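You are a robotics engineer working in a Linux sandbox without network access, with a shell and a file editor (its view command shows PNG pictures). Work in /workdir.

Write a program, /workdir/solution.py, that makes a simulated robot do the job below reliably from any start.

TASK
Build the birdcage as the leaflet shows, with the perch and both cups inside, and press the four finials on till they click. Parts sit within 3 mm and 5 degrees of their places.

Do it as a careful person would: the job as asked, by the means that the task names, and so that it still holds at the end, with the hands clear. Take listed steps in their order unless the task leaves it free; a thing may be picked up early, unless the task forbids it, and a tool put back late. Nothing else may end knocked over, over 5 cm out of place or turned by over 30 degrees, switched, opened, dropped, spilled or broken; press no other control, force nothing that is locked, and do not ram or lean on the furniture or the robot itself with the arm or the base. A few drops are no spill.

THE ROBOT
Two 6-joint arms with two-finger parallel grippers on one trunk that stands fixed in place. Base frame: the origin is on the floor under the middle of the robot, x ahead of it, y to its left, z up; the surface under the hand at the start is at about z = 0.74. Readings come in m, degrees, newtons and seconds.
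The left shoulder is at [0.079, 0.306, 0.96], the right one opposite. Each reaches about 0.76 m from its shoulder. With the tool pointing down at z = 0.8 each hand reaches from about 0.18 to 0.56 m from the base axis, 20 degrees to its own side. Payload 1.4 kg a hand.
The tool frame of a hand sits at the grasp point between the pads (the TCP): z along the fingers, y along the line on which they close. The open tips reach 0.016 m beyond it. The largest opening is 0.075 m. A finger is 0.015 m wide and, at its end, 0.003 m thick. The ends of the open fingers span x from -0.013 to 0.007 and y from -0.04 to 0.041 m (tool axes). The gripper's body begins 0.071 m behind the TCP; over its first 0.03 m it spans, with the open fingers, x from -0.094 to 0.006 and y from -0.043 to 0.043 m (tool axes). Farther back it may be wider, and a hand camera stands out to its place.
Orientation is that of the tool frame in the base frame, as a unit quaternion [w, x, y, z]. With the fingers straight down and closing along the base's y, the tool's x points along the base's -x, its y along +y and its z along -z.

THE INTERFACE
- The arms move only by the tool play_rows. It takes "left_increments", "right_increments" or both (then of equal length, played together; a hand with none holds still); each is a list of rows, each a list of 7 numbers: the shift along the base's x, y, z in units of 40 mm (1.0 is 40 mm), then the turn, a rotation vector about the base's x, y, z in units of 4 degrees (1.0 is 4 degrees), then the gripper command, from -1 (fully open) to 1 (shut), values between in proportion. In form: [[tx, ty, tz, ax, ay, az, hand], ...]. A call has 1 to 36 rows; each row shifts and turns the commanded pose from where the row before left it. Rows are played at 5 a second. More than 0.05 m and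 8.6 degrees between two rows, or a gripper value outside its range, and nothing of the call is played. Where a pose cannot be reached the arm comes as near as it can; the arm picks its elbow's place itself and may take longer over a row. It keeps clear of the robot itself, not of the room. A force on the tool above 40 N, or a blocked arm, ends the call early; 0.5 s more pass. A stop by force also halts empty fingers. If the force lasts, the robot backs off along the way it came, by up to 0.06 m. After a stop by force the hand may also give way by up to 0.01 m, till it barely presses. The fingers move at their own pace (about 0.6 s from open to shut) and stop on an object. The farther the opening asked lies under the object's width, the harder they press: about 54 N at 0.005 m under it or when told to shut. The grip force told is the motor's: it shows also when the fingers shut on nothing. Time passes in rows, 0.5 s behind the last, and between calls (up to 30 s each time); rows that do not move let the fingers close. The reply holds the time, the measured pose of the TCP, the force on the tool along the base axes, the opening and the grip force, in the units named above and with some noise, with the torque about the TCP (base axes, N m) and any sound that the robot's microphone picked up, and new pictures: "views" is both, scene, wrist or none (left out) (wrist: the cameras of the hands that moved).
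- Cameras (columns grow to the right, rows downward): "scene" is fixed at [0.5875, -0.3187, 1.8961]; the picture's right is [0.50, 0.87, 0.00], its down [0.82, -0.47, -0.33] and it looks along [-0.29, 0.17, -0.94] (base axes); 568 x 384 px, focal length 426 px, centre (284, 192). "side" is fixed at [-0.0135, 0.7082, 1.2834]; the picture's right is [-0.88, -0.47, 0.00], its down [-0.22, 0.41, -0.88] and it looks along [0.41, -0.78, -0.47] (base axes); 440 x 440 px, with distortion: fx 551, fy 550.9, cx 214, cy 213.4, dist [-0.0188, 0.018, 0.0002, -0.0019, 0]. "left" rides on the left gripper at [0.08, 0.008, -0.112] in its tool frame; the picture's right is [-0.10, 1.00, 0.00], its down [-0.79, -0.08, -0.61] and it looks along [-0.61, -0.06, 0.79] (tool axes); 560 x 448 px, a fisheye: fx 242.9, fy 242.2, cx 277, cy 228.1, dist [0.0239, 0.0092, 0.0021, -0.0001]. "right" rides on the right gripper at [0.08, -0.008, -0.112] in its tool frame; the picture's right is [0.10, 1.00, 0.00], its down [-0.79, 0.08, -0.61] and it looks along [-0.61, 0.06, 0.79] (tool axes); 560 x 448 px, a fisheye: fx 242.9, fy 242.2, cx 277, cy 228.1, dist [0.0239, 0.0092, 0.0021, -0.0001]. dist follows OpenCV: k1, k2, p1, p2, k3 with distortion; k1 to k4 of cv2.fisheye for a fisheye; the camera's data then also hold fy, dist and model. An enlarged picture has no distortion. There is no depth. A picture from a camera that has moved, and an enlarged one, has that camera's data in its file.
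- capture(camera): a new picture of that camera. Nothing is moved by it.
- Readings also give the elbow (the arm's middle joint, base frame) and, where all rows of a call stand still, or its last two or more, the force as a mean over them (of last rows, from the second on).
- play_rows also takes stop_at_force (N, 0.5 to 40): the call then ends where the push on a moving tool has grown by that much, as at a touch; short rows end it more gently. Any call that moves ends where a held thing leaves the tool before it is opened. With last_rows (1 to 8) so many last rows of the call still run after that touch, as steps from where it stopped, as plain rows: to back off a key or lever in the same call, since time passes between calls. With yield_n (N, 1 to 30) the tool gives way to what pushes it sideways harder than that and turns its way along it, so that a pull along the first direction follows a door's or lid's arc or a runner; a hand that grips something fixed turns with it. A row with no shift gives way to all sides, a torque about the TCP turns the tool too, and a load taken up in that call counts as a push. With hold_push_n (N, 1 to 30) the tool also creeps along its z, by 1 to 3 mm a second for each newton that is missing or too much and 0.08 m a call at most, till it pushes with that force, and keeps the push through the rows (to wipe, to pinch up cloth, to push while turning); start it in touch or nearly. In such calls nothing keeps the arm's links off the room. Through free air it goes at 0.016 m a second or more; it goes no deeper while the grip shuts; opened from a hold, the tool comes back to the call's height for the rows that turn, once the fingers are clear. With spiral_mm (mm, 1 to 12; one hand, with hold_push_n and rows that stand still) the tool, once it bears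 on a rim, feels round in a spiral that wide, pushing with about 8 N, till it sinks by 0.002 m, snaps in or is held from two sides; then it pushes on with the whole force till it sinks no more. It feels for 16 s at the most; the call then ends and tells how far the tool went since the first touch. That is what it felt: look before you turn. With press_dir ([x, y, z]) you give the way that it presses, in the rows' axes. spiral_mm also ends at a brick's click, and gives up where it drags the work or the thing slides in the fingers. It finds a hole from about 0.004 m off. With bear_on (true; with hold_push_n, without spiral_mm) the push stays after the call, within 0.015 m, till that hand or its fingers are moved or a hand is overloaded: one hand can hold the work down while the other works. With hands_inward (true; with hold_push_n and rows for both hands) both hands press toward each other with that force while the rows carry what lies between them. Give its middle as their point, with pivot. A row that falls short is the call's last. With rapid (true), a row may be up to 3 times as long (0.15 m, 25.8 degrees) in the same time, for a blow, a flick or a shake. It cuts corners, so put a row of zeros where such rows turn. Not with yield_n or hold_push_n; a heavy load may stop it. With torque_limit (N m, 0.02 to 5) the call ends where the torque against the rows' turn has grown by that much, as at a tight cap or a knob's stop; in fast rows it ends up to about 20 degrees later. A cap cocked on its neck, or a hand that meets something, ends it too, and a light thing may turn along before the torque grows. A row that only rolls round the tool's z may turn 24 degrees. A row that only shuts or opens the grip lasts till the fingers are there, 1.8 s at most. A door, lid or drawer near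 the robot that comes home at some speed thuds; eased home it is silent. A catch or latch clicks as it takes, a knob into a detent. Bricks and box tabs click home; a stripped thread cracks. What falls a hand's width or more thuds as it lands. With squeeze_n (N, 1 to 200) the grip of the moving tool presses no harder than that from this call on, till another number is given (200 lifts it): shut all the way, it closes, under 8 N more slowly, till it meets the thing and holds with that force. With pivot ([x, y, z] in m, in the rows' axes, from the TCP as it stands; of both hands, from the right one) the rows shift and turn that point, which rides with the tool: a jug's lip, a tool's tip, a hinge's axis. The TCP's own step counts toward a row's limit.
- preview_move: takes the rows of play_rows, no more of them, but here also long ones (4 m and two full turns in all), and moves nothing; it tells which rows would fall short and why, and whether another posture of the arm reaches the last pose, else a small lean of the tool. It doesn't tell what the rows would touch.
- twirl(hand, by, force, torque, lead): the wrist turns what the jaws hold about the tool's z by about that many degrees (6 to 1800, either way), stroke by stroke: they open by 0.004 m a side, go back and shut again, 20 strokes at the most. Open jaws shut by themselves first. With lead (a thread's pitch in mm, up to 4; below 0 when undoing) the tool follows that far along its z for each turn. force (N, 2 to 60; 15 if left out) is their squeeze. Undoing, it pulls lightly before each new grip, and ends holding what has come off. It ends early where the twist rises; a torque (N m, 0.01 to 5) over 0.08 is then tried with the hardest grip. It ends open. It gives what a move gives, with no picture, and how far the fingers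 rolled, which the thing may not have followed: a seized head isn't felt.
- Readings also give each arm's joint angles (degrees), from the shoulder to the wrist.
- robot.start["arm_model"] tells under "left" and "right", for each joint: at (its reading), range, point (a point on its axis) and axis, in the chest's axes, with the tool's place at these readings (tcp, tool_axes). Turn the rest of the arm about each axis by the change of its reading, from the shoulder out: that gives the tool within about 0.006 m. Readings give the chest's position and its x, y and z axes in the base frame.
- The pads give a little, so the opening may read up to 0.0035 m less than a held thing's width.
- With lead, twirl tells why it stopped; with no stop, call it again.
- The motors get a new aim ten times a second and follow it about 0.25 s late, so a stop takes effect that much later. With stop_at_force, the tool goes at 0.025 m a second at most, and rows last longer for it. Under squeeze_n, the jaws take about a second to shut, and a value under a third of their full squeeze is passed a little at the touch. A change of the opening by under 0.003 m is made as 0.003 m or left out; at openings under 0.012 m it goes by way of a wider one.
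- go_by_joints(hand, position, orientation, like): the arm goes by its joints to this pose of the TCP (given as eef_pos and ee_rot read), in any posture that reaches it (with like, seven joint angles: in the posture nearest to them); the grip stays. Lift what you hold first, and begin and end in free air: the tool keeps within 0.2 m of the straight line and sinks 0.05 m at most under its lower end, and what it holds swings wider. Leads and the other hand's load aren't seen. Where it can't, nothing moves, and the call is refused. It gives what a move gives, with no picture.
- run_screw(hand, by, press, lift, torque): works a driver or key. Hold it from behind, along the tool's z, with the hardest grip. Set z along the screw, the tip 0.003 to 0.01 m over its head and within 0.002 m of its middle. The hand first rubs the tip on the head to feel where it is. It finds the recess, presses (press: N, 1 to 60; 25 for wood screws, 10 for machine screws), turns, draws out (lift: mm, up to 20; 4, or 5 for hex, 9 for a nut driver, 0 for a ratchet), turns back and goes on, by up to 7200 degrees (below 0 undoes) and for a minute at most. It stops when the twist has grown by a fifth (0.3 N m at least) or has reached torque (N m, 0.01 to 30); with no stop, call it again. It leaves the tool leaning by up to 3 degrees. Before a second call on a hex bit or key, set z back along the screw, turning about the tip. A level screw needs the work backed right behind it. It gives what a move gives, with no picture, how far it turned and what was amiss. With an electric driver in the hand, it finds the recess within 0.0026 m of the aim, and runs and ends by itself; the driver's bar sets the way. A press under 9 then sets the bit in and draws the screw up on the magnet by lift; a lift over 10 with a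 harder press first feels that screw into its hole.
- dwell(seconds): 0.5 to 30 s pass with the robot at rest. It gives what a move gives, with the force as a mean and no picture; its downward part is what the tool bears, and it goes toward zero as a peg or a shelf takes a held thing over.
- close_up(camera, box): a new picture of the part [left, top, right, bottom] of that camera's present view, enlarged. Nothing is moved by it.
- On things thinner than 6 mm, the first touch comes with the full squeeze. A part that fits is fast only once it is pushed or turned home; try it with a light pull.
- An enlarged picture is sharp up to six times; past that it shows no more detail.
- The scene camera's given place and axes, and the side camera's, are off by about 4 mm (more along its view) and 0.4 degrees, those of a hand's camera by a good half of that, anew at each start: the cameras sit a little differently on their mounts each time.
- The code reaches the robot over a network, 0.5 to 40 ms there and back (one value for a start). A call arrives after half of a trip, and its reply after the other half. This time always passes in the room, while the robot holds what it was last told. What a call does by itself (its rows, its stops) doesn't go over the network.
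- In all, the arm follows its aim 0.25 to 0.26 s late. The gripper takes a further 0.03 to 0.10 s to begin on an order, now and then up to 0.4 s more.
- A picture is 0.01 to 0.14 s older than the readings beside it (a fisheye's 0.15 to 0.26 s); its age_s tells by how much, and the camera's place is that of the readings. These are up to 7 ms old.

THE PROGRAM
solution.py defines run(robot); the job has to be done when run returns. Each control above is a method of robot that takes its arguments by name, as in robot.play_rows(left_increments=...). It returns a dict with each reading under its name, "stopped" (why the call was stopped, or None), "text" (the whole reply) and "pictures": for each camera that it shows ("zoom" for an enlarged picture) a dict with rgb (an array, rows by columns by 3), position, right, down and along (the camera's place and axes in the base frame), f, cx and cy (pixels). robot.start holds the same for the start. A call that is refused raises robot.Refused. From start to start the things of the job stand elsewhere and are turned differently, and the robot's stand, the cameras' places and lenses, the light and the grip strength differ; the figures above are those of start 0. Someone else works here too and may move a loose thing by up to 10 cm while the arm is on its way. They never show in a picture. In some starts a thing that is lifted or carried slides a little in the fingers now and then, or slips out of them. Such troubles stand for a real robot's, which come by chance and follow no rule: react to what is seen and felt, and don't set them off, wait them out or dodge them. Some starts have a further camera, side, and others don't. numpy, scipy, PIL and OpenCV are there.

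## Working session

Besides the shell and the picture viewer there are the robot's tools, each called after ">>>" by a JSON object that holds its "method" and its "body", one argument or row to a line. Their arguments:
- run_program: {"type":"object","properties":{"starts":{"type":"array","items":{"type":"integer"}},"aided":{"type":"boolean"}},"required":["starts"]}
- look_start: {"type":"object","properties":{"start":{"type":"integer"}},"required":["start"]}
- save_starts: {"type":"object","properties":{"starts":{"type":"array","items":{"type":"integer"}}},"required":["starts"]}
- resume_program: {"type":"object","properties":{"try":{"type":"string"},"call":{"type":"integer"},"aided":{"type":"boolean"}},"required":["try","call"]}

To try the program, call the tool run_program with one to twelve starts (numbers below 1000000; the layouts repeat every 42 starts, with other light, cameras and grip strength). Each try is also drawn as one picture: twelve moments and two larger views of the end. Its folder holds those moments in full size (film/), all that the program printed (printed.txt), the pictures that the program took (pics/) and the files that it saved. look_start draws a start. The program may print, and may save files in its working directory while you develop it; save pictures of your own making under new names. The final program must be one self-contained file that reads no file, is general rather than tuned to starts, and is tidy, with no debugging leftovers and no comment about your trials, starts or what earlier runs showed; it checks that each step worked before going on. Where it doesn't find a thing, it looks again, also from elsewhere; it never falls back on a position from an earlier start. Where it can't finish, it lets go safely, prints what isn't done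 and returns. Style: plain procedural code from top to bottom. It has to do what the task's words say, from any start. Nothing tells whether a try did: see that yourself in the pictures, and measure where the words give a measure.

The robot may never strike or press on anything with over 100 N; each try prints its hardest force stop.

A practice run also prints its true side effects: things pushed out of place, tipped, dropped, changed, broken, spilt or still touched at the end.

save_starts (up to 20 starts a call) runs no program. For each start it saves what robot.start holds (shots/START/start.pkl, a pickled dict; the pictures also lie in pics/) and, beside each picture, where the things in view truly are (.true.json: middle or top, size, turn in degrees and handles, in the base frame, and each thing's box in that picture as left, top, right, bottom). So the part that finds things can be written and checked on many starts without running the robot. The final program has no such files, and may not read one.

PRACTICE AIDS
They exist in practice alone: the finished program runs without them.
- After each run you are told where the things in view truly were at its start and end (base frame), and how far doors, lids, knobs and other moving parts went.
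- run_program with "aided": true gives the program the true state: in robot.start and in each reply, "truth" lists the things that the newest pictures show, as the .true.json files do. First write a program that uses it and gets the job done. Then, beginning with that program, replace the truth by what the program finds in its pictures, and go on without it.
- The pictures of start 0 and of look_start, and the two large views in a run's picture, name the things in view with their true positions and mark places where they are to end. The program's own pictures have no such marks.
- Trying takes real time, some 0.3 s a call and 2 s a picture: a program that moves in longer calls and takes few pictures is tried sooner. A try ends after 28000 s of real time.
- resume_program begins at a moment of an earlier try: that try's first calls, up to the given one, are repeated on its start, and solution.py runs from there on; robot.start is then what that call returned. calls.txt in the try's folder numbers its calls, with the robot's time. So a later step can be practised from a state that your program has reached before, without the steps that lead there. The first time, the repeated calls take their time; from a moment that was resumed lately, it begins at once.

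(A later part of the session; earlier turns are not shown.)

```bash
cd /workdir; cat src/10_geometry.py src/15_colours.py src/20_shapes.py src/25_parts.py
```

```text
"""Build the birdcage of the leaflet with two arms, guided by models fitted to the pictures."""
import contextlib
import itertools

import cv2
import numpy as np
from scipy.spatial import ConvexHull
from scipy.spatial.transform import Rotation

MM = 0.001
DEG = np.pi / 180
TABLE = 0.74
X, Y, Z = np.eye(3)
RNG = np.random.default_rng(1)


# ---------------------------------------------------------------- geometry

def unit(v):
    return v / np.maximum(np.linalg.norm(v, axis=-1, keepdims=True), 1e-12)


def norm(v):
    return np.linalg.norm(v, axis=-1)


def turn(vector):
    """The pose that turns about the origin by a rotation vector."""
    T = np.eye(4)
    T[:3, :3] = cv2.Rodrigues(np.array(vector, float))[0]
    return T


def shift(*vector):
    T = np.eye(4)
    T[:3, 3] = np.ravel(vector)
    return T


def about(point, vector):
    return shift(point) @ turn(vector) @ shift(-np.asarray(point))


def place(x, y, z, yaw=0.0):
    return shift(x, y, z) @ turn(yaw * Z)


def inv(T):
    return np.linalg.inv(T)


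def apply(T, points):
    return np.asarray(points) @ T[:3, :3].T + T[:3, 3]


def rotation_of(T):
    return Rotation.from_matrix(T[:3, :3]).as_rotvec()


def yaw_of(T):
    return np.arctan2(T[1, 0] - T[0, 1], T[0, 0] + T[1, 1])


def angle(a, b):
    return np.arccos(np.clip(unit(a) @ unit(b), -1, 1))


def wrap(a, period=2 * np.pi):
    return (a + period / 2) % period - period / 2


def twist(vector):
    """The pose of a small motion (shift, turn about the base's origin)."""
    v, w = np.asarray(vector[:3]), np.asarray(vector[3:])
    return shift(v + np.cross(w, v) / 2 + np.cross(w, np.cross(w, v)) / 6) @ turn(w)


def freedom(T, shifts=(0, 0, 0), turns=(0, 0, 0)):
    """Twists along and about the axes of a frame, scaled by their spreads (mm, degrees)."""
    rows = [np.r_[T[:3, k] * s * MM, 0, 0, 0] for k, s in enumerate(shifts) if s]
    rows += [np.r_[np.cross(T[:3, 3], T[:3, k]), T[:3, k]] * s * DEG for k, s in enumerate(turns) if s]
    return np.array(rows).reshape(-1, 6)


# ---------------------------------------------------------------- how the materials look

# Hue, its half width and soft rim (degrees); least and most saturation; least and most brightness.
HUES = {'teal': (176, 28, 14, 0.2, 1.0, 0.06, 9), 'red': (0, 12, 8, 0.5, 1.0, 0.06, 9),
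        'blue': (228, 20, 12, 0.25, 1.0, 0.02, 9), 'yellow': (39, 11, 8, 0.62, 1.0, 0.1, 9),
        'wood': (27, 8, 6, 0.42, 1.0, 0.08, 9), 'cream': (45, 180, 1, 0.0, 0.42, 0.3, 9),
        'brown': (14, 14, 8, 0.3, 0.8, 0.03, 0.7), 'black': (0, 180, 1, 0.0, 1.0, 0.001, 0.22),
        'tenon': (50, 35, 25, 0.22, 1.0, 0.06, 9)}      # wood in the light that the teal floor throws back
COLOURS = list(HUES)
FAINT = 0.12         # an edge of this slope counts half
FULL_EDGE = 190      # the value of a clear edge in the 8-bit edge maps
PIXEL_NOISE = 1.0


# ---------------------------------------------------------------- shapes (in mm)

def shape():
    """Solids hide things, blocks are kept clear of; edges and turned outlines show in pictures."""
    return {'solids': [], 'blocks': [], 'edges': [], 'turned': []}


def solid(part, corners):
    corners = np.array(corners, float) * MM
    planes = np.unique(ConvexHull(corners).equations.round(6), axis=0)
    middle = (corners.min(0) + corners.max(0)) / 2
    part['solids'].append({'planes': planes, 'corners': corners, 'middle': middle,
                           'radius': norm(corners - middle).max()})


def edge(part, a, b, face1, face2, colour, step=3.0):
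    """A straight outer edge between two faces, given by their normals."""
    a, b = np.array(a, float), np.array(b, float)
    count = max(3, int(norm(b - a) / step))
    for s in (np.arange(count) + 1) / (count + 1):
        part['edges'].append(np.r_[(a + s * (b - a)) * MM, unit(b - a), face1, face2, COLOURS.index(colour)])


def box(part, low, high, colour=None, step=3.0, skip=()):
    """A box; with a colour it has edges too, except round the faces in skip (as '-z')."""
    solid(part, list(itertools.product(*zip(low, high))))
    for k in range(3 if colour else 0):
        i, j = (k + 1) % 3, (k + 2) % 3
        for si, sj in itertools.product((0, 1), repeat=2):
            if '-+'[si] + 'xyz'[i] in skip or '-+'[sj] + 'xyz'[j] in skip:
                continue
            a, b = np.array(low, float), np.array(high, float)
            a[i] = b[i] = (low, high)[si][i]
            a[j] = b[j] = (low, high)[sj][j]
            edge(part, a, b, np.eye(3)[i] * (2 * si - 1), np.eye(3)[j] * (2 * sj - 1), colour, step)


def outline(part, corners, z, face, colour, step=3.0):
    """The rim of a level face: its corners go round with the material on their left."""
    for a, b in zip(corners, corners[1:] + corners[:1]):
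        edge(part, (*a, z), (*b, z), face, unit(np.array([b[1] - a[1], a[0] - b[0], 0.0])), colour, step)


def square_hole(part, x, y, z, width, colour):
    h = width / 2
    outline(part, [(x - h, y - h), (x - h, y + h), (x + h, y + h), (x + h, y - h)], z, Z, colour, 2.0)


def circle(part, middle, radius, face, wall, colour, count=24, axis=Z):
    """A round edge; face and wall are normals as (outward, along the axis)."""
    u = np.roll(axis, 1)
    for a in np.arange(count) * 2 * np.pi / count:
        out = u * np.cos(a) + np.cross(axis, u) * np.sin(a)
        part['edges'].append(np.r_[(np.array(middle) + radius * out) * MM, np.cross(axis, out),
                                   face[0] * out + face[1] * axis, wall[0] * out + wall[1] * axis,
                                   COLOURS.index(colour)])


def turned(part, middle, profile, colour, axis=Z, step=1.5):
    """A convex body of revolution; profile lists (radius, height) from its foot up."""
    u, profile = np.roll(axis, 1), np.array(profile, float)
    ring = [u * np.cos(a) + np.cross(axis, u) * np.sin(a) for a in np.arange(12) * np.pi / 6]
    solid(part, [np.array(middle) + r * out + h * axis for r, h in profile for out in ring])
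    for a, b in zip(profile, profile[1:]):
        count = max(1, int(norm(b - a) / step))
        normal = unit(np.array([b[1] - a[1], a[0] - b[0]]))
        for s in (np.arange(count) + 0.5) / count:
            r, h = a + s * (b - a)
            part['turned'].append(np.r_[(np.array(middle) + h * axis) * MM, axis, r * MM, normal,
                                        COLOURS.index(colour)])


def finish(part, *blocks):
    part['blocks'] = np.array(blocks, float).reshape(-1, 2, 3) * MM
    part['edges'] = np.array(part['edges']).reshape(-1, 13)
    part['turned'] = np.array(part['turned']).reshape(-1, 10)
    return part


# ---------------------------------------------------------------- the kit (in mm)

CORNERS = [(-90, -65), (90, -65), (90, 65), (-90, 65)]    # of the floor, whose +y is the perch's side
PERCH_HOLE = (0, 18)
RECESSES = {'seed cup': (-50, -28), 'water cup': (50, -28)}
FLOOR_TOP, RECESS_DEPTH, POST_HEIGHT, PANEL_HEIGHT, ROOF_PLATE = 24, 8, 130, 128, 8


def floor_shape():
    part = shape()
    box(part, (-106, -81, 0), (106, 81, FLOOR_TOP), 'teal')
    for x, y in CORNERS:
        square_hole(part, x, y, FLOOR_TOP, 15, 'teal')
    square_hole(part, *PERCH_HOLE, FLOOR_TOP, 13, 'teal')
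    for x, y in RECESSES.values():
        circle(part, (x, y, FLOOR_TOP), 18.5, (0, 1), (-1, 0), 'teal', 40)
    return finish(part, ((-106, -81, 0), (106, 81, FLOOR_TOP)))


def post_shape():
    """From its shoulder up; the grooves face +x and +y."""
    part, g, top = shape(), 4.5, POST_HEIGHT
    rim = [(-10, -10), (10, -10), (10, -g), (5, -g), (5, g), (10, g), (10, 10), (g, 10), (g, 5), (-g, 5),
           (-g, 10), (-10, 10)]
    outline(part, rim, top, Z, 'wood', 1.5)
    for i in (0, 1, 5, 6, 10, 11):
        a, b = (np.array([*rim[(i + k) % 12], 0.0]) for k in (0, 1))
        edge(part, a, b, -Z, unit(np.cross(b - a, Z)), 'tenon', 0.7)
    for i in (0, 1, 2, 5, 6, 7, 10, 11):
        a, b, c = (np.array([*rim[(i + k) % 12], 0.0]) for k in (-1, 0, 1))
        edge(part, b, b + top * Z, unit(np.cross(b - a, Z)), unit(np.cross(c - b, Z)), 'wood', 4)
    for low, high in (((-10, -10), (5, 5)), ((-10, -10), (10, -g)), ((-10, -10), (-g, 10)), ((g, g), (10, 10))):
        box(part, (*low, 0), (*high, top))
    box(part, (-7, -7, -14.2), (7, 7, 0), 'tenon', 1.5, ('+z', '-z'))      # down to its chamfer
    outline(part, [(-7, -7), (7, -7), (7, 7), (-7, 7)], -14.2, -Z, 'tenon', 0.5)
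    turned(part, (0, 0, top), [(4, 0), (4, 17.5), (2.4, 20)], 'wood')
    circle(part, (0, 0, top + 20), 2.4, (0, 1), (0.8, 0.6), 'wood', 8)
    return finish(part, ((-10, -10, 0), (10, 10, top)), ((-7, -7, -16), (7, 7, 0)), ((-4, -4, top), (4, 4, top + 20)))


def panel_shape(width):
    part, h, top = shape(), width / 2, PANEL_HEIGHT
    box(part, (-h, -4, top - 14), (h, 4, top), 'cream', 4, ('-x', '+x'))
    box(part, (-h, -4, 0), (h, 4, 22), 'cream', 4, ('-x', '+x'))
    for k in (-1, 1):
        box(part, (min(k * h, k * (h - 10)), -4, 0), (max(k * h, k * (h - 10)), 4, top), 'cream', 4, ('-z', '+z'))
        edge(part, (k * h, -4, top), (k * h, 4, top), k * X, Z, 'cream', 2)
        edge(part, (k * h, -4, 0), (k * h, 4, 0), k * X, -Z, 'cream', 2)
    return finish(part, ((-h, -4, 0), (h, 4, top)))


def perch_shape():
    """From its shoulder up; the bar runs along x."""
    part = shape()
    box(part, (-6, -6, -15), (6, 6, 0), 'wood', 1.5, ('+z',))
    box(part, (-8, -8, 0), (8, 8, 7), 'wood', 2)
    turned(part, (0, 0, 0), [(6, 7), (6, 59.5)], 'wood', Z, 3)
    turned(part, (0, 0, 59.5), [(6.5, -58), (6.5, 58)], 'wood', X, 4)
    for k in (-1, 1):
        circle(part, (58 * k, 0, 59.5), 6.5, (0, k), (1, 0), 'wood', 16, X)
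    return finish(part, ((-7, -7, -15), (7, 7, 53)), ((-58, -6, 53), (58, 6, 66)))


def cup_shape(colour):
    part = shape()
    turned(part, (0, 0, 0), [(18, 1.5), (18, 31)], colour, step=3)
    circle(part, (0, 0, 1.5), 18, (0, -1), (1, 0), colour, 48)
    circle(part, (0, 0, 31), 18, (0.7, 0.7), (1, 0), colour, 48)
    circle(part, (0, 0, 32), 17, (-0.45, 0.89), (0.7, 0.7), colour, 40)
    circle(part, (0, 0, 31), 15, (-0.45, 0.89), (-1, 0), colour, 40)
    return finish(part, ((-16, -16, 0), (16, 16, 32)))


def roof_shape():
    part = shape()
    box(part, (-103, -78, 0), (103, 78, ROOF_PLATE), 'teal')
    for x, y in CORNERS:
        circle(part, (x, y, ROOF_PLATE), 4.5, (0, 1), (-1, 0), 'teal', 16)
    turned(part, (0, 0, 0), [(13, 62), (13, 76), (8, 81)], 'wood')
    circle(part, (0, 0, 81), 8, (0, 1), (0.7, 0.7), 'wood', 16)
    solid(part, [(x, y, z) for x in (-68, 68) for y, z in ((-54, 8), (54, 8), (-7, 52), (7, 52))])
    return finish(part, ((-103, -78, 0), (103, 78, ROOF_PLATE)), ((-68, -50, 8), (68, 50, 26)),
                  ((-68, -30, 26), (68, 30, 44)), ((-68, -7, 44), (68, 7, 52)), ((-11, -11, 52), (11, 11, 81)))


def finial_shape():
    part = shape()
    turned(part, (0, 0, 0), [(9, 0), (9, 15), (6.3, 21.3), (1.9, 25)], 'red', step=0.8)
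    circle(part, (0, 0, 0), 9, (0, -1), (1, 0), 'red', 40)
    circle(part, (0, 0, 15), 9, (0.92, 0.39), (1, 0), 'red', 40)
    circle(part, (0, 0, 21.3), 6.3, (0.64, 0.77), (0.92, 0.39), 'red', 24)
    circle(part, (0, 0, 25), 1.9, (0, 1), (0.7, 0.7), 'red', 6)
    return finish(part, ((-8, -8, 0), (8, 8, 23)))


def rack_shape():
    """The panels' rack with the posts' holder and the perch's stand, from under the first panel."""
    part = shape()
    blocks = [((-96, -15, 0), (96, 153, 18.5)), ((-36, 180, 0), (56, 268, 22)), ((-127, 192, 0), (-83, 236, 22))]
    for low, high in blocks:
        box(part, low, high, 'brown', 5)
    return finish(part, *blocks)


def leaflet_shape():
    """The leaning card, from the middle of its foot."""
    part, face = shape(), unit(np.array([-271, 0, 140.0]))
    solid(part, [(x, y, z) for x, z in ((0, 0), (140, 271), (142, 0)) for y in (-212, 212)])
    edge(part, (0, -212, 0), (0, 212, 0), face, -Z, 'cream', 8)
    for k in (-1, 1):
        edge(part, (0, 212 * k, 0), (140, 212 * k, 271), face, k * Y, 'cream', 8)
    return finish(part, *[((z * 0.48 - 4, -218, z), (220, 218, z + 30)) for z in range(0, 290, 30)])


def finger_shape(half):
    """Both fingers in the tool's frame at this half opening."""
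    part = shape()
    front = [(6.37, 2.6, 14.58), (6.37, 5.28, 0), (6.37, 7.43, -12), (6.37, 13.74, -27), (6.37, 23.3, -50)]
    back = [(-4.51, 0, 14.58), (-17.54, 0, 0), (-27.98, 0, -17), (-38.29, 0, -33), (-80, 0, -50)]
    for side in (1, -1):
        a, b = ([(x, side * (half + y), z) for x, y, z in rim] for rim in (front, back))
        solid(part, a + b + [(x, side * half, z) for x, _, z in a])
        for k in range(4):
            edge(part, a[k], a[k + 1], X, side * Y, 'black', 1.5)
        for k in range(3):
            edge(part, b[k], b[k + 1], -side * Y, unit(Z - X), 'black', 1.5)
        edge(part, b[0], (6.37, side * half, 14.58), -side * Y, Z, 'black', 1.5)
        edge(part, a[0], (6.37, side * half, 14.58), X, Z, 'black', 1.5)
    return finish(part)


SHAPES = {'floor': floor_shape(), 'rack': rack_shape(), 'roof': roof_shape(), 'perch': perch_shape(),
          'post': post_shape(), 'finial': finial_shape(), 'seed cup': cup_shape('yellow'),
          'water cup': cup_shape('blue'), 'door panel': panel_shape(169), 'long panel': panel_shape(169),
          'short panel': panel_shape(119), 'leaflet': leaflet_shape()}
IN_RACK = {'door panel': place(0, 0, 0.006), 'long panel': place(0, 0.046, 0.006),
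           'short panel 1': place(0, 0.092, 0.006), 'short panel 2': place(0, 0.138, 0.006),
           'post 1': place(-0.018, 0.198, 0.022, -90 * DEG), 'post 2': place(-0.018, 0.25, 0.022, -90 * DEG),
           'post 3': place(0.038, 0.198, 0.022, -90 * DEG), 'post 4': place(0.038, 0.25, 0.022, -90 * DEG),
           'perch': place(-0.105, 0.214, 0.022, 90 * DEG)}

CUPS = list(RECESSES)
POSTS = [f'post {k}' for k in (1, 2, 3, 4)]
PANELS = ['long panel', 'short panel 1', 'short panel 2', 'door panel']
FINIALS = [f'finial {k}' for k in (1, 2, 3, 4)]
ROUND = range(0, 360, 15)


def seats(spots, z, yaws):
    return np.array([[place(x * MM, y * MM, z * MM, yaw * DEG) for yaw in yaws] for x, y in spots])


# Where each kind of part belongs on the floor, as the leaflet shows it: per seat, the ways it may be turned.
ROOF_LEVEL = FLOOR_TOP + POST_HEIGHT
SEATS = {**{name: seats([spot], FLOOR_TOP - RECESS_DEPTH, ROUND) for name, spot in RECESSES.items()},
         'perch': seats([PERCH_HOLE], FLOOR_TOP, (0, 180)),
         'post': np.vstack([seats([corner], FLOOR_TOP, [90 * k]) for k, corner in enumerate(CORNERS)]),
         'long panel': seats([(0, 65)], FLOOR_TOP, (0, 180)), 'door panel': seats([(0, -65)], FLOOR_TOP, (0, 180)),
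         'short panel': seats([(-90, 0), (90, 0)], FLOOR_TOP, (90, 270)),
         'roof': seats([(0, 0)], ROOF_LEVEL, (0, 180)), 'finial': seats(CORNERS, ROOF_LEVEL + ROOF_PLATE, ROUND)}

# Per kind: the gripped point, the yaws to grip it from, where the pads meet it, its width there, the opening
# to come with, how high to lift it, how far it slides into its seat (mm and degrees), and the squeeze (N).
GRIPS = {'floor': ((0, -28, 20.5), (90, 270), (1, 0, 11), 63, 75, 30, 0, 200),
         'cup': ((0, 0, 23.5), ROUND, (-2, 0, 6), 36, 56, 30, RECESS_DEPTH, 30),
         'perch': ((0, 0, 59), (0, 180), (-6, 0, -9), 13, 34, 35, 15, 200),
         'post': ((0, 0, 108), (0, 90, 180, 270), (-4, 0, 0), 20, 38, 35, 16, 200),
         'panel': ((0, 0, 121), (0, 180), (-7, 0, -6), 8, 24, 40, POST_HEIGHT, 200),
         'roof': ((0, 0, 69), ROUND, (-3, 0, 4), 26, 50, 30, 20, 200),
         'finial': ((0, 0, 9), ROUND, (1, 0, 11), 18, 32, 30, 12, 200)}

# The same for parts of the rack that have toppled: they are pinched with the fingertips, a panel by a stile.
PINCHES = {'perch': ((0, 0, 32), (90, 270), (1, 0, 10.5), 12, 30, 35, 15, 200),
           'post': ((0, 0, 80), (0, 90, 180, 270), (1, 0, 8), 20, 40, 35, 16, 200),
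           **{kind: ((stile, 0, 60), (90, 270), (1, 0, 12.5), 10, 18, 35, POST_HEIGHT, 200)
              for kind, stile in (('long panel', 79.7), ('door panel', 79.7), ('short panel', 54.7))}}


def kind_of(name):
    return name.rstrip(' 1234')


def shape_of(name):
    return SHAPES[kind_of(name)]


def grip_of(name):
    entry = PINCHES[kind_of(name)] if toppled(name) else GRIPS[kind_of(name).split()[-1]]
    point, yaws, pad, width, opening, lift, depth, squeeze = entry
    return {'point': np.array(point) * MM, 'yaws': np.array(yaws) * DEG, 'pad': np.array(pad) * MM, 'width': width * MM,
            'opening': opening * MM, 'lift': lift * MM, 'depth': depth * MM, 'squeeze': squeeze}


def lying(name):
    """A round part on its side, with its top toward x."""
    grip = grip_of(name)
    return shift(grip['width'] / 2 * Z) @ turn(90 * DEG * Y) @ shift(-grip['point'])
```

```bash
cd /workdir; cat src/55_looking.py src/60_survey.py src/62_fallen.py src/64_survey.py
```

```text
# ---------------------------------------------------------------- looking with a hand's camera

def enlarged(robot, name, cam, points):
    """A close-up of a camera's view that holds these points."""
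    pixels = project(cam, points)
    rows, columns = cam['rgb'].shape[:2]
    aspect, least = (np.array([columns / rows, 1]), 26) if name == 'scene' else (np.ones(2), 42)
    half = min(max((np.ptp(pixels, axis=0) / aspect).max() / 2 + 6, least), rows / 2.7) * aspect
    middle = np.clip((pixels.min(0) + pixels.max(0)) / 2, half, [columns, rows] - half)
    reply = robot.close_up(camera=name, box=[int(v) for v in (*(middle - half), *(middle + half))])
    return dict(camera(reply['pictures']['zoom']), T=cam['T'], screens=cam['screens'])


def corners_of(bodies):
    return np.vstack([apply(T, s['corners']) for part, T in bodies for s in part['solids']])


def mount(hand, cams):
    """Give pictures of a hand the camera's true place, and the fingers and other arm as screens."""
    arm, tool = ARMS[hand], true_tool(hand)
    fingers = dict(finger_shape(arm['opening'] / MM / 2), blur=1.5 * MM)
    for cam in cams:
        cam.update(T=tool @ arm['mount'], screens=[(fingers, tool)] + arm_bodies(other(hand)))
    return cams


def snapshot(robot, hand):
    cam = camera(robot.capture(camera=hand)['pictures'][hand])
    ARMS[hand]['read'] = cam['T'] @ inv(ARMS[hand]['told mount'])
    return mount(hand, [cam])[0]


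def find_mount(hand, picture):
    """Where a hand's camera really sits, from the open fingers in its picture."""
    arm, cam = ARMS[hand], camera(picture)
    arm['told mount'] = cam['T'] = inv(arm['read']) @ cam['T']
    fits = [fit([cam], [(finger_shape(37.45), np.eye(4))], freedom(cam['T'], [2.5] * 3, [0.25] * 3)) for _ in range(3)]
    arm['mount'] = inv(max(fits, key=lambda f: f['share'])['move']) @ cam['T']


def error_slopes(hand):
    """The twist of the true tool for a unit of each error."""
    e, back = ARMS[hand]['error'], inv(true_tool(hand))
    moves = [true_tool(hand, error=e + 1e-6 * step) @ back for step in np.eye(len(e))]
    return np.array([np.r_[T[:3, 3], T[2, 1], T[0, 2], T[1, 0]] for T in moves]).T / 1e-6


def forget_nearby(hand):
    """What was learnt about the error nearby fades as the arm moves on."""
    arm, q = ARMS[hand], joints(hand, ARMS[hand]['read'])
    keep = np.r_[np.ones(18), [np.exp(-norm(q - arm['looked from']) - 0.01)] * 6]
    arm['error'] = arm['error'] * keep
    arm['doubt'] = arm['doubt'] * np.outer(keep, keep) + np.diag((1 - keep ** 2) * ERROR_SPREAD ** 2)
    arm['looked from'] = q


def locate(hand, cams, names, slack, least=0.4):
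    """Fit things to a hand's pictures, and share the correction between the arm's errors and their place.

    Slack is how far (mm) the things may have slid on the table, all together."""
    arm = ARMS[hand]
    forget_nearby(hand)
    mount(hand, cams)
    bodies, slopes = bodies_of(names), error_slopes(hand)
    middle = corners_of(bodies).mean(0)
    size = norm((corners_of(bodies) - middle)[:, :2]).max()
    own = freedom(shift(middle), (slack, slack, 0), (0, 0, min(slack * MM / size / DEG, 15)))
    spread = slopes @ arm['doubt'] @ slopes.T + own.T @ own
    twists = np.linalg.cholesky(spread).T
    screens = [PLATFORM] + bodies_of(name for name in THINGS if name not in names)
    screens += load_bodies(hand) + load_bodies(other(hand))
    found = fit(cams, bodies, twists, screens)
    for scale in (1.6, 3, 2.2):
        wider = fit(cams, bodies, twists * scale, screens) if found['share'] < 0.6 else found
        found = wider if wider['share'] > found['share'] + 0.015 * scale else found
    if found['share'] < least:
        return False
    seen = np.linalg.solve(spread, found['twist'])
    slid = twist(own.T @ own @ seen)
    tool = slid @ inv(found['move']) @ true_tool(hand)
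    gain = arm['doubt'] @ slopes.T @ inv(spread)
    arm['error'] = arm['error'] - arm['doubt'] @ slopes.T @ seen
    arm['doubt'] = arm['doubt'] - gain @ (spread - found['unsure'].T @ found['unsure']) @ gain.T
    for _ in range(2):
        rest = inv(true_tool(hand)) @ tool
        arm['error'][18:] += np.r_[rest[:3, 3], rotation_of(rest)]
    for name in names:
        THINGS[name] = slid @ THINGS[name]
    mount(hand, cams)
    return True


def viewpoints(hand, point, distances, room, tilts=(-15, 0, 15, 30, 45)):
    """Clear postures from which the hand looks at a point."""
    poses = [shift(point) @ pointing(yaw, tilt) @ shift(0, 0, -d) for yaw in np.arange(24) * 15 * DEG
             for tilt in np.array(tilts) * DEG for d in distances]
    q = posture(hand, np.array(poses))
    q = q[leeway(q) > 10 * DEG]
    return q[room_for(hand, q, WIDEST, surroundings(hand)) > room] if len(q) else q


def calibrate(robot, hand, sights):
    """Learn an arm's errors by looking at things whose places are known, from postures far apart."""
    used = []
    for names, slack in sights:
        options = viewpoints(hand, corners_of(bodies_of(names)).mean(0), (0.15, 0.2, 0.25), 0.045)
        options = options[np.abs(options[:, 5]) < 75 * DEG]
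        if len(options):
            apart = np.min([norm((options - q) * [1, 1, 1, 1, 1, 0.5]) for q in used], 0) if used else leeway(options)
            travel(robot, hand, options[apart.argmax()])
            if locate(hand, [snapshot(robot, hand)], names, slack):
                used.append(aimed(hand))
    if not used:
        lose('floor')


# ---------------------------------------------------------------- finding things from above

WORK_AREA = ((0.16, 0.76), (-0.8, 0.62))      # in x and in y


def landing(cam, points, height, bases):
    """The spots on the table, or on top of one of the bases, that show at these points from this height over them."""
    pixels = project(cam, points)
    spots = on_level(cam, pixels, TABLE + height)
    for part, T in sorted(bodies_of(bases), key=lambda body: body[1][2, 3]):
        low, high = part['blocks'][0]
        higher = on_level(cam, pixels, T[2, 3] + high[2] + height)
        local = apply(inv(T), higher)
        spots = np.where(((local > low) & (local < high))[..., :2].all(-1, keepdims=True), higher, spots)
    return spots - height * Z


def covered(cam, points, bases=()):
    """Which points are out of the picture, or show behind or in front of a known thing other than the bases."""
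    beyond = landing(cam, points, 2 * MM, bases) + 2 * MM * Z
    screens = [PLATFORM] + bodies_of(THINGS) + cam['screens']
    far = norm(points - cam['T'][:3, 3]) > cam.get('range', np.inf)
    return far | ~in_frame(cam, project(cam, points)) | hidden(cam['T'][:3, 3], beyond, screens)


def scan(cam, bodies, yaws, count, bases):
    """The likeliest few places for bodies that are given in a frame standing on the table."""
    size = norm(corners_of(bodies)[:, :2]).max()
    cell, grain = (0.11, 0.005) if size > 0.05 else (0.05, 0.002)
    colours = np.unique(np.hstack([part['edges'][:, 12] for part, _ in bodies])).astype(int)
    fits = np.max([colour_map(cam, COLOURS[c]) for c in colours], 0)
    coloured = on_level(cam, np.argwhere(fits > 0.3)[:, ::-1], TABLE + 0.01)[:, :2]
    shifts = np.array(list(itertools.product(np.arange(-0.55 * cell, 0.55 * cell, grain), repeat=2)))
    found = []
    for middle in itertools.product(*(np.arange(low, high, cell) + cell / 2 for low, high in WORK_AREA)):
        if (np.abs(coloured - middle).max(1) < cell / 2 + size / 4).sum() < (100 if size > 0.05 else 2):
            continue
        spots = np.c_[shifts + middle, np.full(len(shifts), TABLE + 0.008)]
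        free = shifts[~covered(cam, spots, bases)]
        level = int(np.clip(np.log2(grain * cam['f'] / norm(spots[0] - cam['T'][:3, 3])) + 0.6, 0, 3))
        for yaw in yaws if len(free) else []:
            moved = [(part, place(*middle, TABLE, yaw) @ T) for part, T in bodies]
            e = expected_edges(cam, moved, [], np.eye(6)[:2])
            pick = RNG.permutation(len(e['pixels']))[:200]
            if len(pick) > 20:
                score = match(cam, e, pick, free, level) / (len(pick) + 30)
                found.append((score.max(), *(free[score.argmax()] + middle), yaw))
    best = []
    for _, x, y, yaw in sorted(found, reverse=True):
        if len(best) < count and all(np.hypot(x - T[0, 3], y - T[1, 3]) > min(size, 0.04) for T in best):
            best.append(place(x, y, TABLE, yaw))
    return best


def overlap(cam, part, T):
    """How well a body's silhouette and the patch of its colour round it cover each other, from 0 to 1."""
    hull = cv2.convexHull((project(cam, corners_of([(part, T)])) * 16).astype(np.int32))
    inside = cv2.fillConvexPoly(np.zeros(cam['rgb'].shape[:2], np.float32), hull, 1, shift=4)
    size = int(np.sqrt(inside.sum()) / 3) * 2 + 1
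    seen = colour_map(cam, COLOURS[int(part['edges'][0, 12])]) * cv2.dilate(inside, np.ones((size, size)))
    return np.minimum(seen, inside).sum() / (np.maximum(seen, inside).sum() + 1)


def examine(robot, source, cam, guess, variants, favour=0.0):
    """Fit each variant of a thing to a close-up round a guess: the best one's share, index and place."""
    bodies = [[(part, guess @ T) for part, T in variant] for variant in variants]
    zoom = enlarged(robot, source, cam, corners_of(sum(bodies, [])))
    size = norm(corners_of(variants[0])[:, :2]).max()
    ahead = unit(guess[:3, 3] - cam['T'][:3, 3])
    twists = np.vstack([freedom(guess, (4, 4, 0), (0, 0, min(0.3 / size, 20))), np.r_[ahead * 6 * MM, 0, 0, 0]])
    fits = [fit([zoom], variant, twists, [PLATFORM] + bodies_of(THINGS)) for variant in bodies]
    covers = [overlap(zoom, variant[0][0], f['move'] @ variant[0][1]) for f, variant in zip(fits, bodies)]
    k = int(np.argmax(np.array([f['share'] for f in fits]) + 2.5 * np.array(covers) + favour))
    T = fits[k]['move'] @ guess
    T = place(*on_level(cam, project(cam, T[:3, 3]), guess[2, 3]), yaw_of(T))
    return max(fits[k]['share'] * min(fits[k]['count'] / 40, 1), covers[k] - 0.3), k, T


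def rests_of(name):
    """The ways a loose thing may lie on the table: the yaws to scan, and the poses to tell apart up close."""
    if name in FINIALS or name in CUPS and name in FALLEN:
        return np.arange(0, 360, 45), [turn(a * DEG * Z) @ lying(name) for a in range(0, 360, 60)] + [np.eye(4)]
    yaws = {'floor': np.arange(0, 180, 8), 'roof': np.arange(0, 180, 8), 'leaflet': np.arange(-15, 16, 5)}
    return yaws.get(name, [0]), [np.eye(4)] + [turn(np.pi * Z)] * (name == 'floor')


def parts_on(name):
    return {'rack': {part: IN_RACK[part] for part in racked()}, 'floor': PLACED}.get(name, {})


def enter(name, T):
    THINGS.update({name: T, **{part: T @ seat for part, seat in parts_on(name).items()}})


def spot(robot, source, cam, names):
    """Look for things of one kind in a picture, and enter those that are found."""
    names = [name for name in names if name not in [*THINGS, *PLACED, *in_hand()]]
    if not names:
        return
    yaws, rests = rests_of(names[0])
    variants = [[(shape_of(name), rest @ T) for name, T in {names[0]: np.eye(4), **parts_on(names[0])}.items()]
                for rest in rests]
    bases = [base for base in ('floor', 'rack', 'roof') if base in THINGS and FALLEN & {*names} & {*CUPS, *FINIALS}]
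    alike = bodies_of(name for name in [*FINIALS, 'door panel'] if name in THINGS and names[0] in FINIALS)
    doubtful = []
    for guess in scan(cam, variants[0], np.array(yaws) * DEG, len(names) + 3, bases):
        point = guess[:3, 3] + 0.008 * Z
        if names and not covered(cam, point[None], bases)[0]:
            guess[:3, 3] = landing(cam, point, 0.008, bases)
            share, k, T = examine(robot, source, cam, guess, variants)
            if hidden(cam['T'][:3, 3], T[None, :3, 3] + 0.008 * Z, alike, 8 * MM)[0]:
                continue
            if share > 0.55 and vacant(T):
                enter(names.pop(0), T @ rests[k])
            elif share > 0.35 and not any(norm((tried - T)[:2, 3]) < 0.025 for tried in SPOILT):
                doubtful.append((share, T, rests[k]))
    for _, T, rest in sorted(doubtful, key=lambda d: -d[0]):
        if names and vacant(T):
            enter(names.pop(0), T @ rest)


def vacant(T):
    """Whether no known thing takes up this spot."""
    return gap(carried(T, np.array([[0, 0, 0.008, 0.0]])), bodies_of(THINGS)) > 3 * MM


def from_above(robot):
    for hand in ARMS:
        park(robot, hand)
    cam = camera(robot.capture(camera='scene')['pictures']['scene'])
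    return dict(cam, screens=arm_bodies('left') + arm_bodies('right'))


def spot_all(robot, source, cam):
    for names in (['floor'], ['roof'], ['leaflet'], ['rack'], ['water cup'], FINIALS, ['seed cup']):
        spot(robot, source, cam, names)


def in_hand():
    return [arm['load'][0] for arm in ARMS.values() if arm['load']]


def racked():
    """The parts that ought to stand in the rack."""
    return [name for name in IN_RACK if name not in [*PLACED, *FALLEN, *in_hand()]]


def tumbled():
    """The parts of the rack that have got out of hand and are still to be fitted."""
    return [name for name in IN_RACK if name in FALLEN and name not in PLACED]


def missing():
    return [name for name in ['floor', 'rack', 'roof', *IN_RACK, *CUPS, *FINIALS] if name not in [*THINGS, *in_hand()]]


def footing(name, T):
    """The level frame under a thing at this pose, on the table or on whatever it has landed on."""
    level = corners_of([(shape_of(name), T)])[:, 2].min()
    return place(*apply(T, grip_of(name)['point'])[:2], level if level > TABLE + 6 * MM else TABLE, yaw_of(T))


def loose():
    return [name for name in ['roof', *CUPS, *FINIALS] if name in THINGS and name not in PLACED
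            and (name in FALLEN or footing(name, THINGS[name])[2, 3] == TABLE)]


def forget_moved(robot, cam):
    """Forget the loose things that a picture from above no longer shows at their places."""
    for name in loose():
        T = THINGS.pop(name)
        guess = footing(name, T)
        if covered(cam, guess[None, :3, 3] + 0.008 * Z)[0] \
                or examine(robot, 'scene', cam, guess, [[(shape_of(name), inv(guess) @ T)]])[0] > 0.4:
            THINGS[name] = T


def search_by_hand(robot, above):
    """Look for what is missing with the hands' cameras, above all where the picture from above is blind."""
    spots = np.array([(*spot, TABLE + 0.008) for spot in itertools.product(*(np.arange(*s, 0.02) for s in WORK_AREA))])
    blind, screens = spots[covered(above, spots)], [PLATFORM] + bodies_of(THINGS)
    for x, y in itertools.product((0.28, 0.45, 0.6), (-0.15, -0.45, 0.15)):
        hand = 'left' if y > 0 else 'right'
        options = viewpoints(hand, (x, y, TABLE), (0.22, 0.3), 0.045) if missing() and not ARMS[hand]['load'] else []
        if len(options):
            near = blind[norm(blind[:, :2] - (x, y)) < 0.2]
            lenses = (true_tool(hand, options) @ ARMS[hand]['mount'])[:, :3, 3]
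            unseen = np.array([hidden(lens, near, screens).sum() for lens in lenses])
            score = np.minimum(leeway(options), 0.5) - 0.02 * unseen + RNG.normal(size=len(options)) * 0.1
            park(robot, other(hand))
            travel(robot, hand, options[score.argmax()])
            spot_all(robot, hand, dict(snapshot(robot, hand), range=0.52))


# ---------------------------------------------------------------- finding posts, panels and a perch that have fallen

def middle_of(name):
    corners = corners_of([(shape_of(name), np.eye(4))])
    return (corners.min(0) + corners.max(0)) / 2


def grounded(name, yaw, lean, roll=0.0):
    """A part's pose with its middle over the origin and its lowest point at level zero."""
    T = turn(yaw * Z) @ turn(lean * X) @ turn(roll * Z) @ shift(-middle_of(name))
    return shift(-corners_of([(shape_of(name), T)])[:, 2].min() * Z) @ T


def rolls_of(name):
    """The turns about a part's upright axis that only its grooves would show."""
    return [turn(k * 90 * DEG * Z) for k in range(4 if name in POSTS else 1)]


def rummage(cam, name, spots):
    """The likeliest few of many random poses, lying, leaning or standing, for a part over one of these spots."""
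    found, middle = [], spots.mean(0)
    for _ in range(1200):
        lean, roll = RNG.normal(size=2) * RNG.choice((0, 0.25, 0.6)) * [1, 0.4]
        lean = RNG.choice((90 * DEG + lean, lean / 2), p=(0.85, 0.15))
        rolls = rolls_of(name)
        T = shift(middle) @ grounded(name, RNG.uniform(0, 2 * np.pi), lean, roll) @ rolls[RNG.integers(len(rolls))]
        e = expected_edges(cam, [(shape_of(name), T)], [], np.eye(6)[:3])
        pick = np.unique(np.c_[e['pixels'] // 10, e['across'].round()], axis=0, return_index=True)[1]
        score = match(cam, e, pick, spots - middle, 2) - 0.35 * len(pick)
        found.append((score.max(), shift(spots[score.argmax()] - middle) @ T))
    return [T for _, T in sorted(found, key=lambda f: -f[0])[:10]]


def trace(cam, name, guesses, spread):
    """Fit a part, free to move any way (by mm and degrees), from each guess; the best supported fits come first."""
    screens, fits = [PLATFORM] + bodies_of(thing for thing in THINGS if thing != name), []
    for T in guesses:
        twists = freedom(T @ shift(middle_of(name)), [spread] * 3, [spread] * 3)
        found = fit([cam], [(shape_of(name), T)], twists, screens)
        support = found['count'] * (found['share'] - 0.35) * (1 + 0.1 * T[2, 2])        # upright is likelier
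        fits.append(dict(found, support=support, pose=found['move'] @ T))
    return sorted(fits, key=lambda found: -found['support'])


def find_fallen(robot, above, name):
    """Look for a part wherever the picture from above has changed since it left the rack; gives its pose, or None."""
    change = np.clip(norm(toned(above) - toned(BEFORE[name])) / 0.8 - 1, 0, 1)
    change = cv2.dilate(cv2.medianBlur(change, 3), np.ones((3, 3)))
    pixels = np.moveaxis(np.indices(change.shape)[::-1], 0, -1)
    places, (low, high) = on_level(above, pixels, TABLE), np.transpose(WORK_AREA)
    left, fits = change * ((places[..., :2] > low) & (places[..., :2] < high)).all(-1), []
    ends = np.arange(0, 360, 90 if name in PANELS else 180) * DEG
    flips = [about(middle_of(name), end * Y) @ roll for end in ends for roll in rolls_of(name)]
    while left.sum() > 100 and len(fits) < 4:
        middle = places.reshape(-1, 3)[cv2.GaussianBlur(left, (0, 0), 14).argmax()]
        left = left * (norm(places - middle) > 0.09)
        zoom = enlarged(robot, 'scene', above, middle + 0.13 * np.array([X, -X, Y, -Y]))
        new = sample(change, project(above, on_level(zoom, pixels, TABLE)))
        zoom['maps'] = {colour: colour_map(zoom, colour) * new for colour in ('wood', 'tenon', 'cream')}
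        spots = on_level(zoom, pixels[::8, ::8][cv2.dilate(new, np.ones((61, 61)))[::8, ::8] > 0], TABLE)
        best = trace(zoom, name, rummage(zoom, name, spots), 6)[:3]
        best = trace(zoom, name, [found['pose'] @ flip for found in best for flip in flips], 4)[:3]
        fits.append(trace(zoom, name, [found['pose'] for found in best] * 2, 4)[0])
    best = max(fits, key=lambda found: found['support'], default=None)
    return best['pose'] if best and best['support'] > 25 and best['share'] > 0.55 else None


def see_fallen(robot, hand, name, spread):
    """Look with a hand's camera at how a fallen part really rests; gives by how much it was thought turned."""
    expected, cam = THINGS.pop(name), snapshot(robot, hand)
    best = trace(cam, name, [trace(cam, name, [expected] * 3, spread)[0]['pose']], spread / 2)[0]
    if best['share'] < 0.4:
        raise Trouble(f'the {name} is not where it was')
    T, middle = best['pose'], middle_of(name)
    if name in POSTS and T[2, 2] > 0.75 and spread > 2:     # a close-up of its top shows where its grooves are
        top = enlarged(robot, hand, cam, apply(T, POST_HEIGHT * MM * Z) + 0.013 * np.vstack([np.eye(3), -np.eye(3)]))
        T = trace(top, name, [T @ roll for roll in rolls_of(name)], 0.3)[0]['pose']
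    THINGS[name] = T if angle(T[:3, 2], Z) > 4 * DEG else place(*apply(T, middle), yaw_of(T)) @ shift(-middle)
    return norm(rotation_of(T @ inv(expected)))


# ---------------------------------------------------------------- taking stock

def survey(robot, anew=False):
    """Find whatever is not known, from above and failing that with the hands' cameras."""
    if not (missing() or anew):
        return
    above = from_above(robot)
    forget_moved(robot, above)
    spot_all(robot, 'scene', above)
    for name in [name for name in missing() if name in tumbled() and 'rack' in THINGS]:
        T = find_fallen(robot, above, name)     # where nothing has changed, it may have dropped back into its slot
        THINGS[name] = THINGS['rack'] @ IN_RACK[name] if T is None else T
    search_by_hand(robot, above)
    if missing():
        raise Trouble('nowhere to be seen: ' + ', '.join(missing()))


def wake(robot):
    for table in (THINGS, PLACED, FALLEN, SPOILT, BEFORE):
        table.clear()
    for hand in SIDE:
        T = reading(robot.start, hand)
        ARMS[hand] = {'aim': T, 'grip': -1.0, 'load': None, 'heard': '', 'error': np.zeros(len(ERROR_SPREAD)),
                      'doubt': np.diag(ERROR_SPREAD ** 2), 'looked from': joints(hand, T)}
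    take_readings(robot.start)
    for hand in SIDE:
        find_mount(hand, robot.start['pictures'][hand])
```

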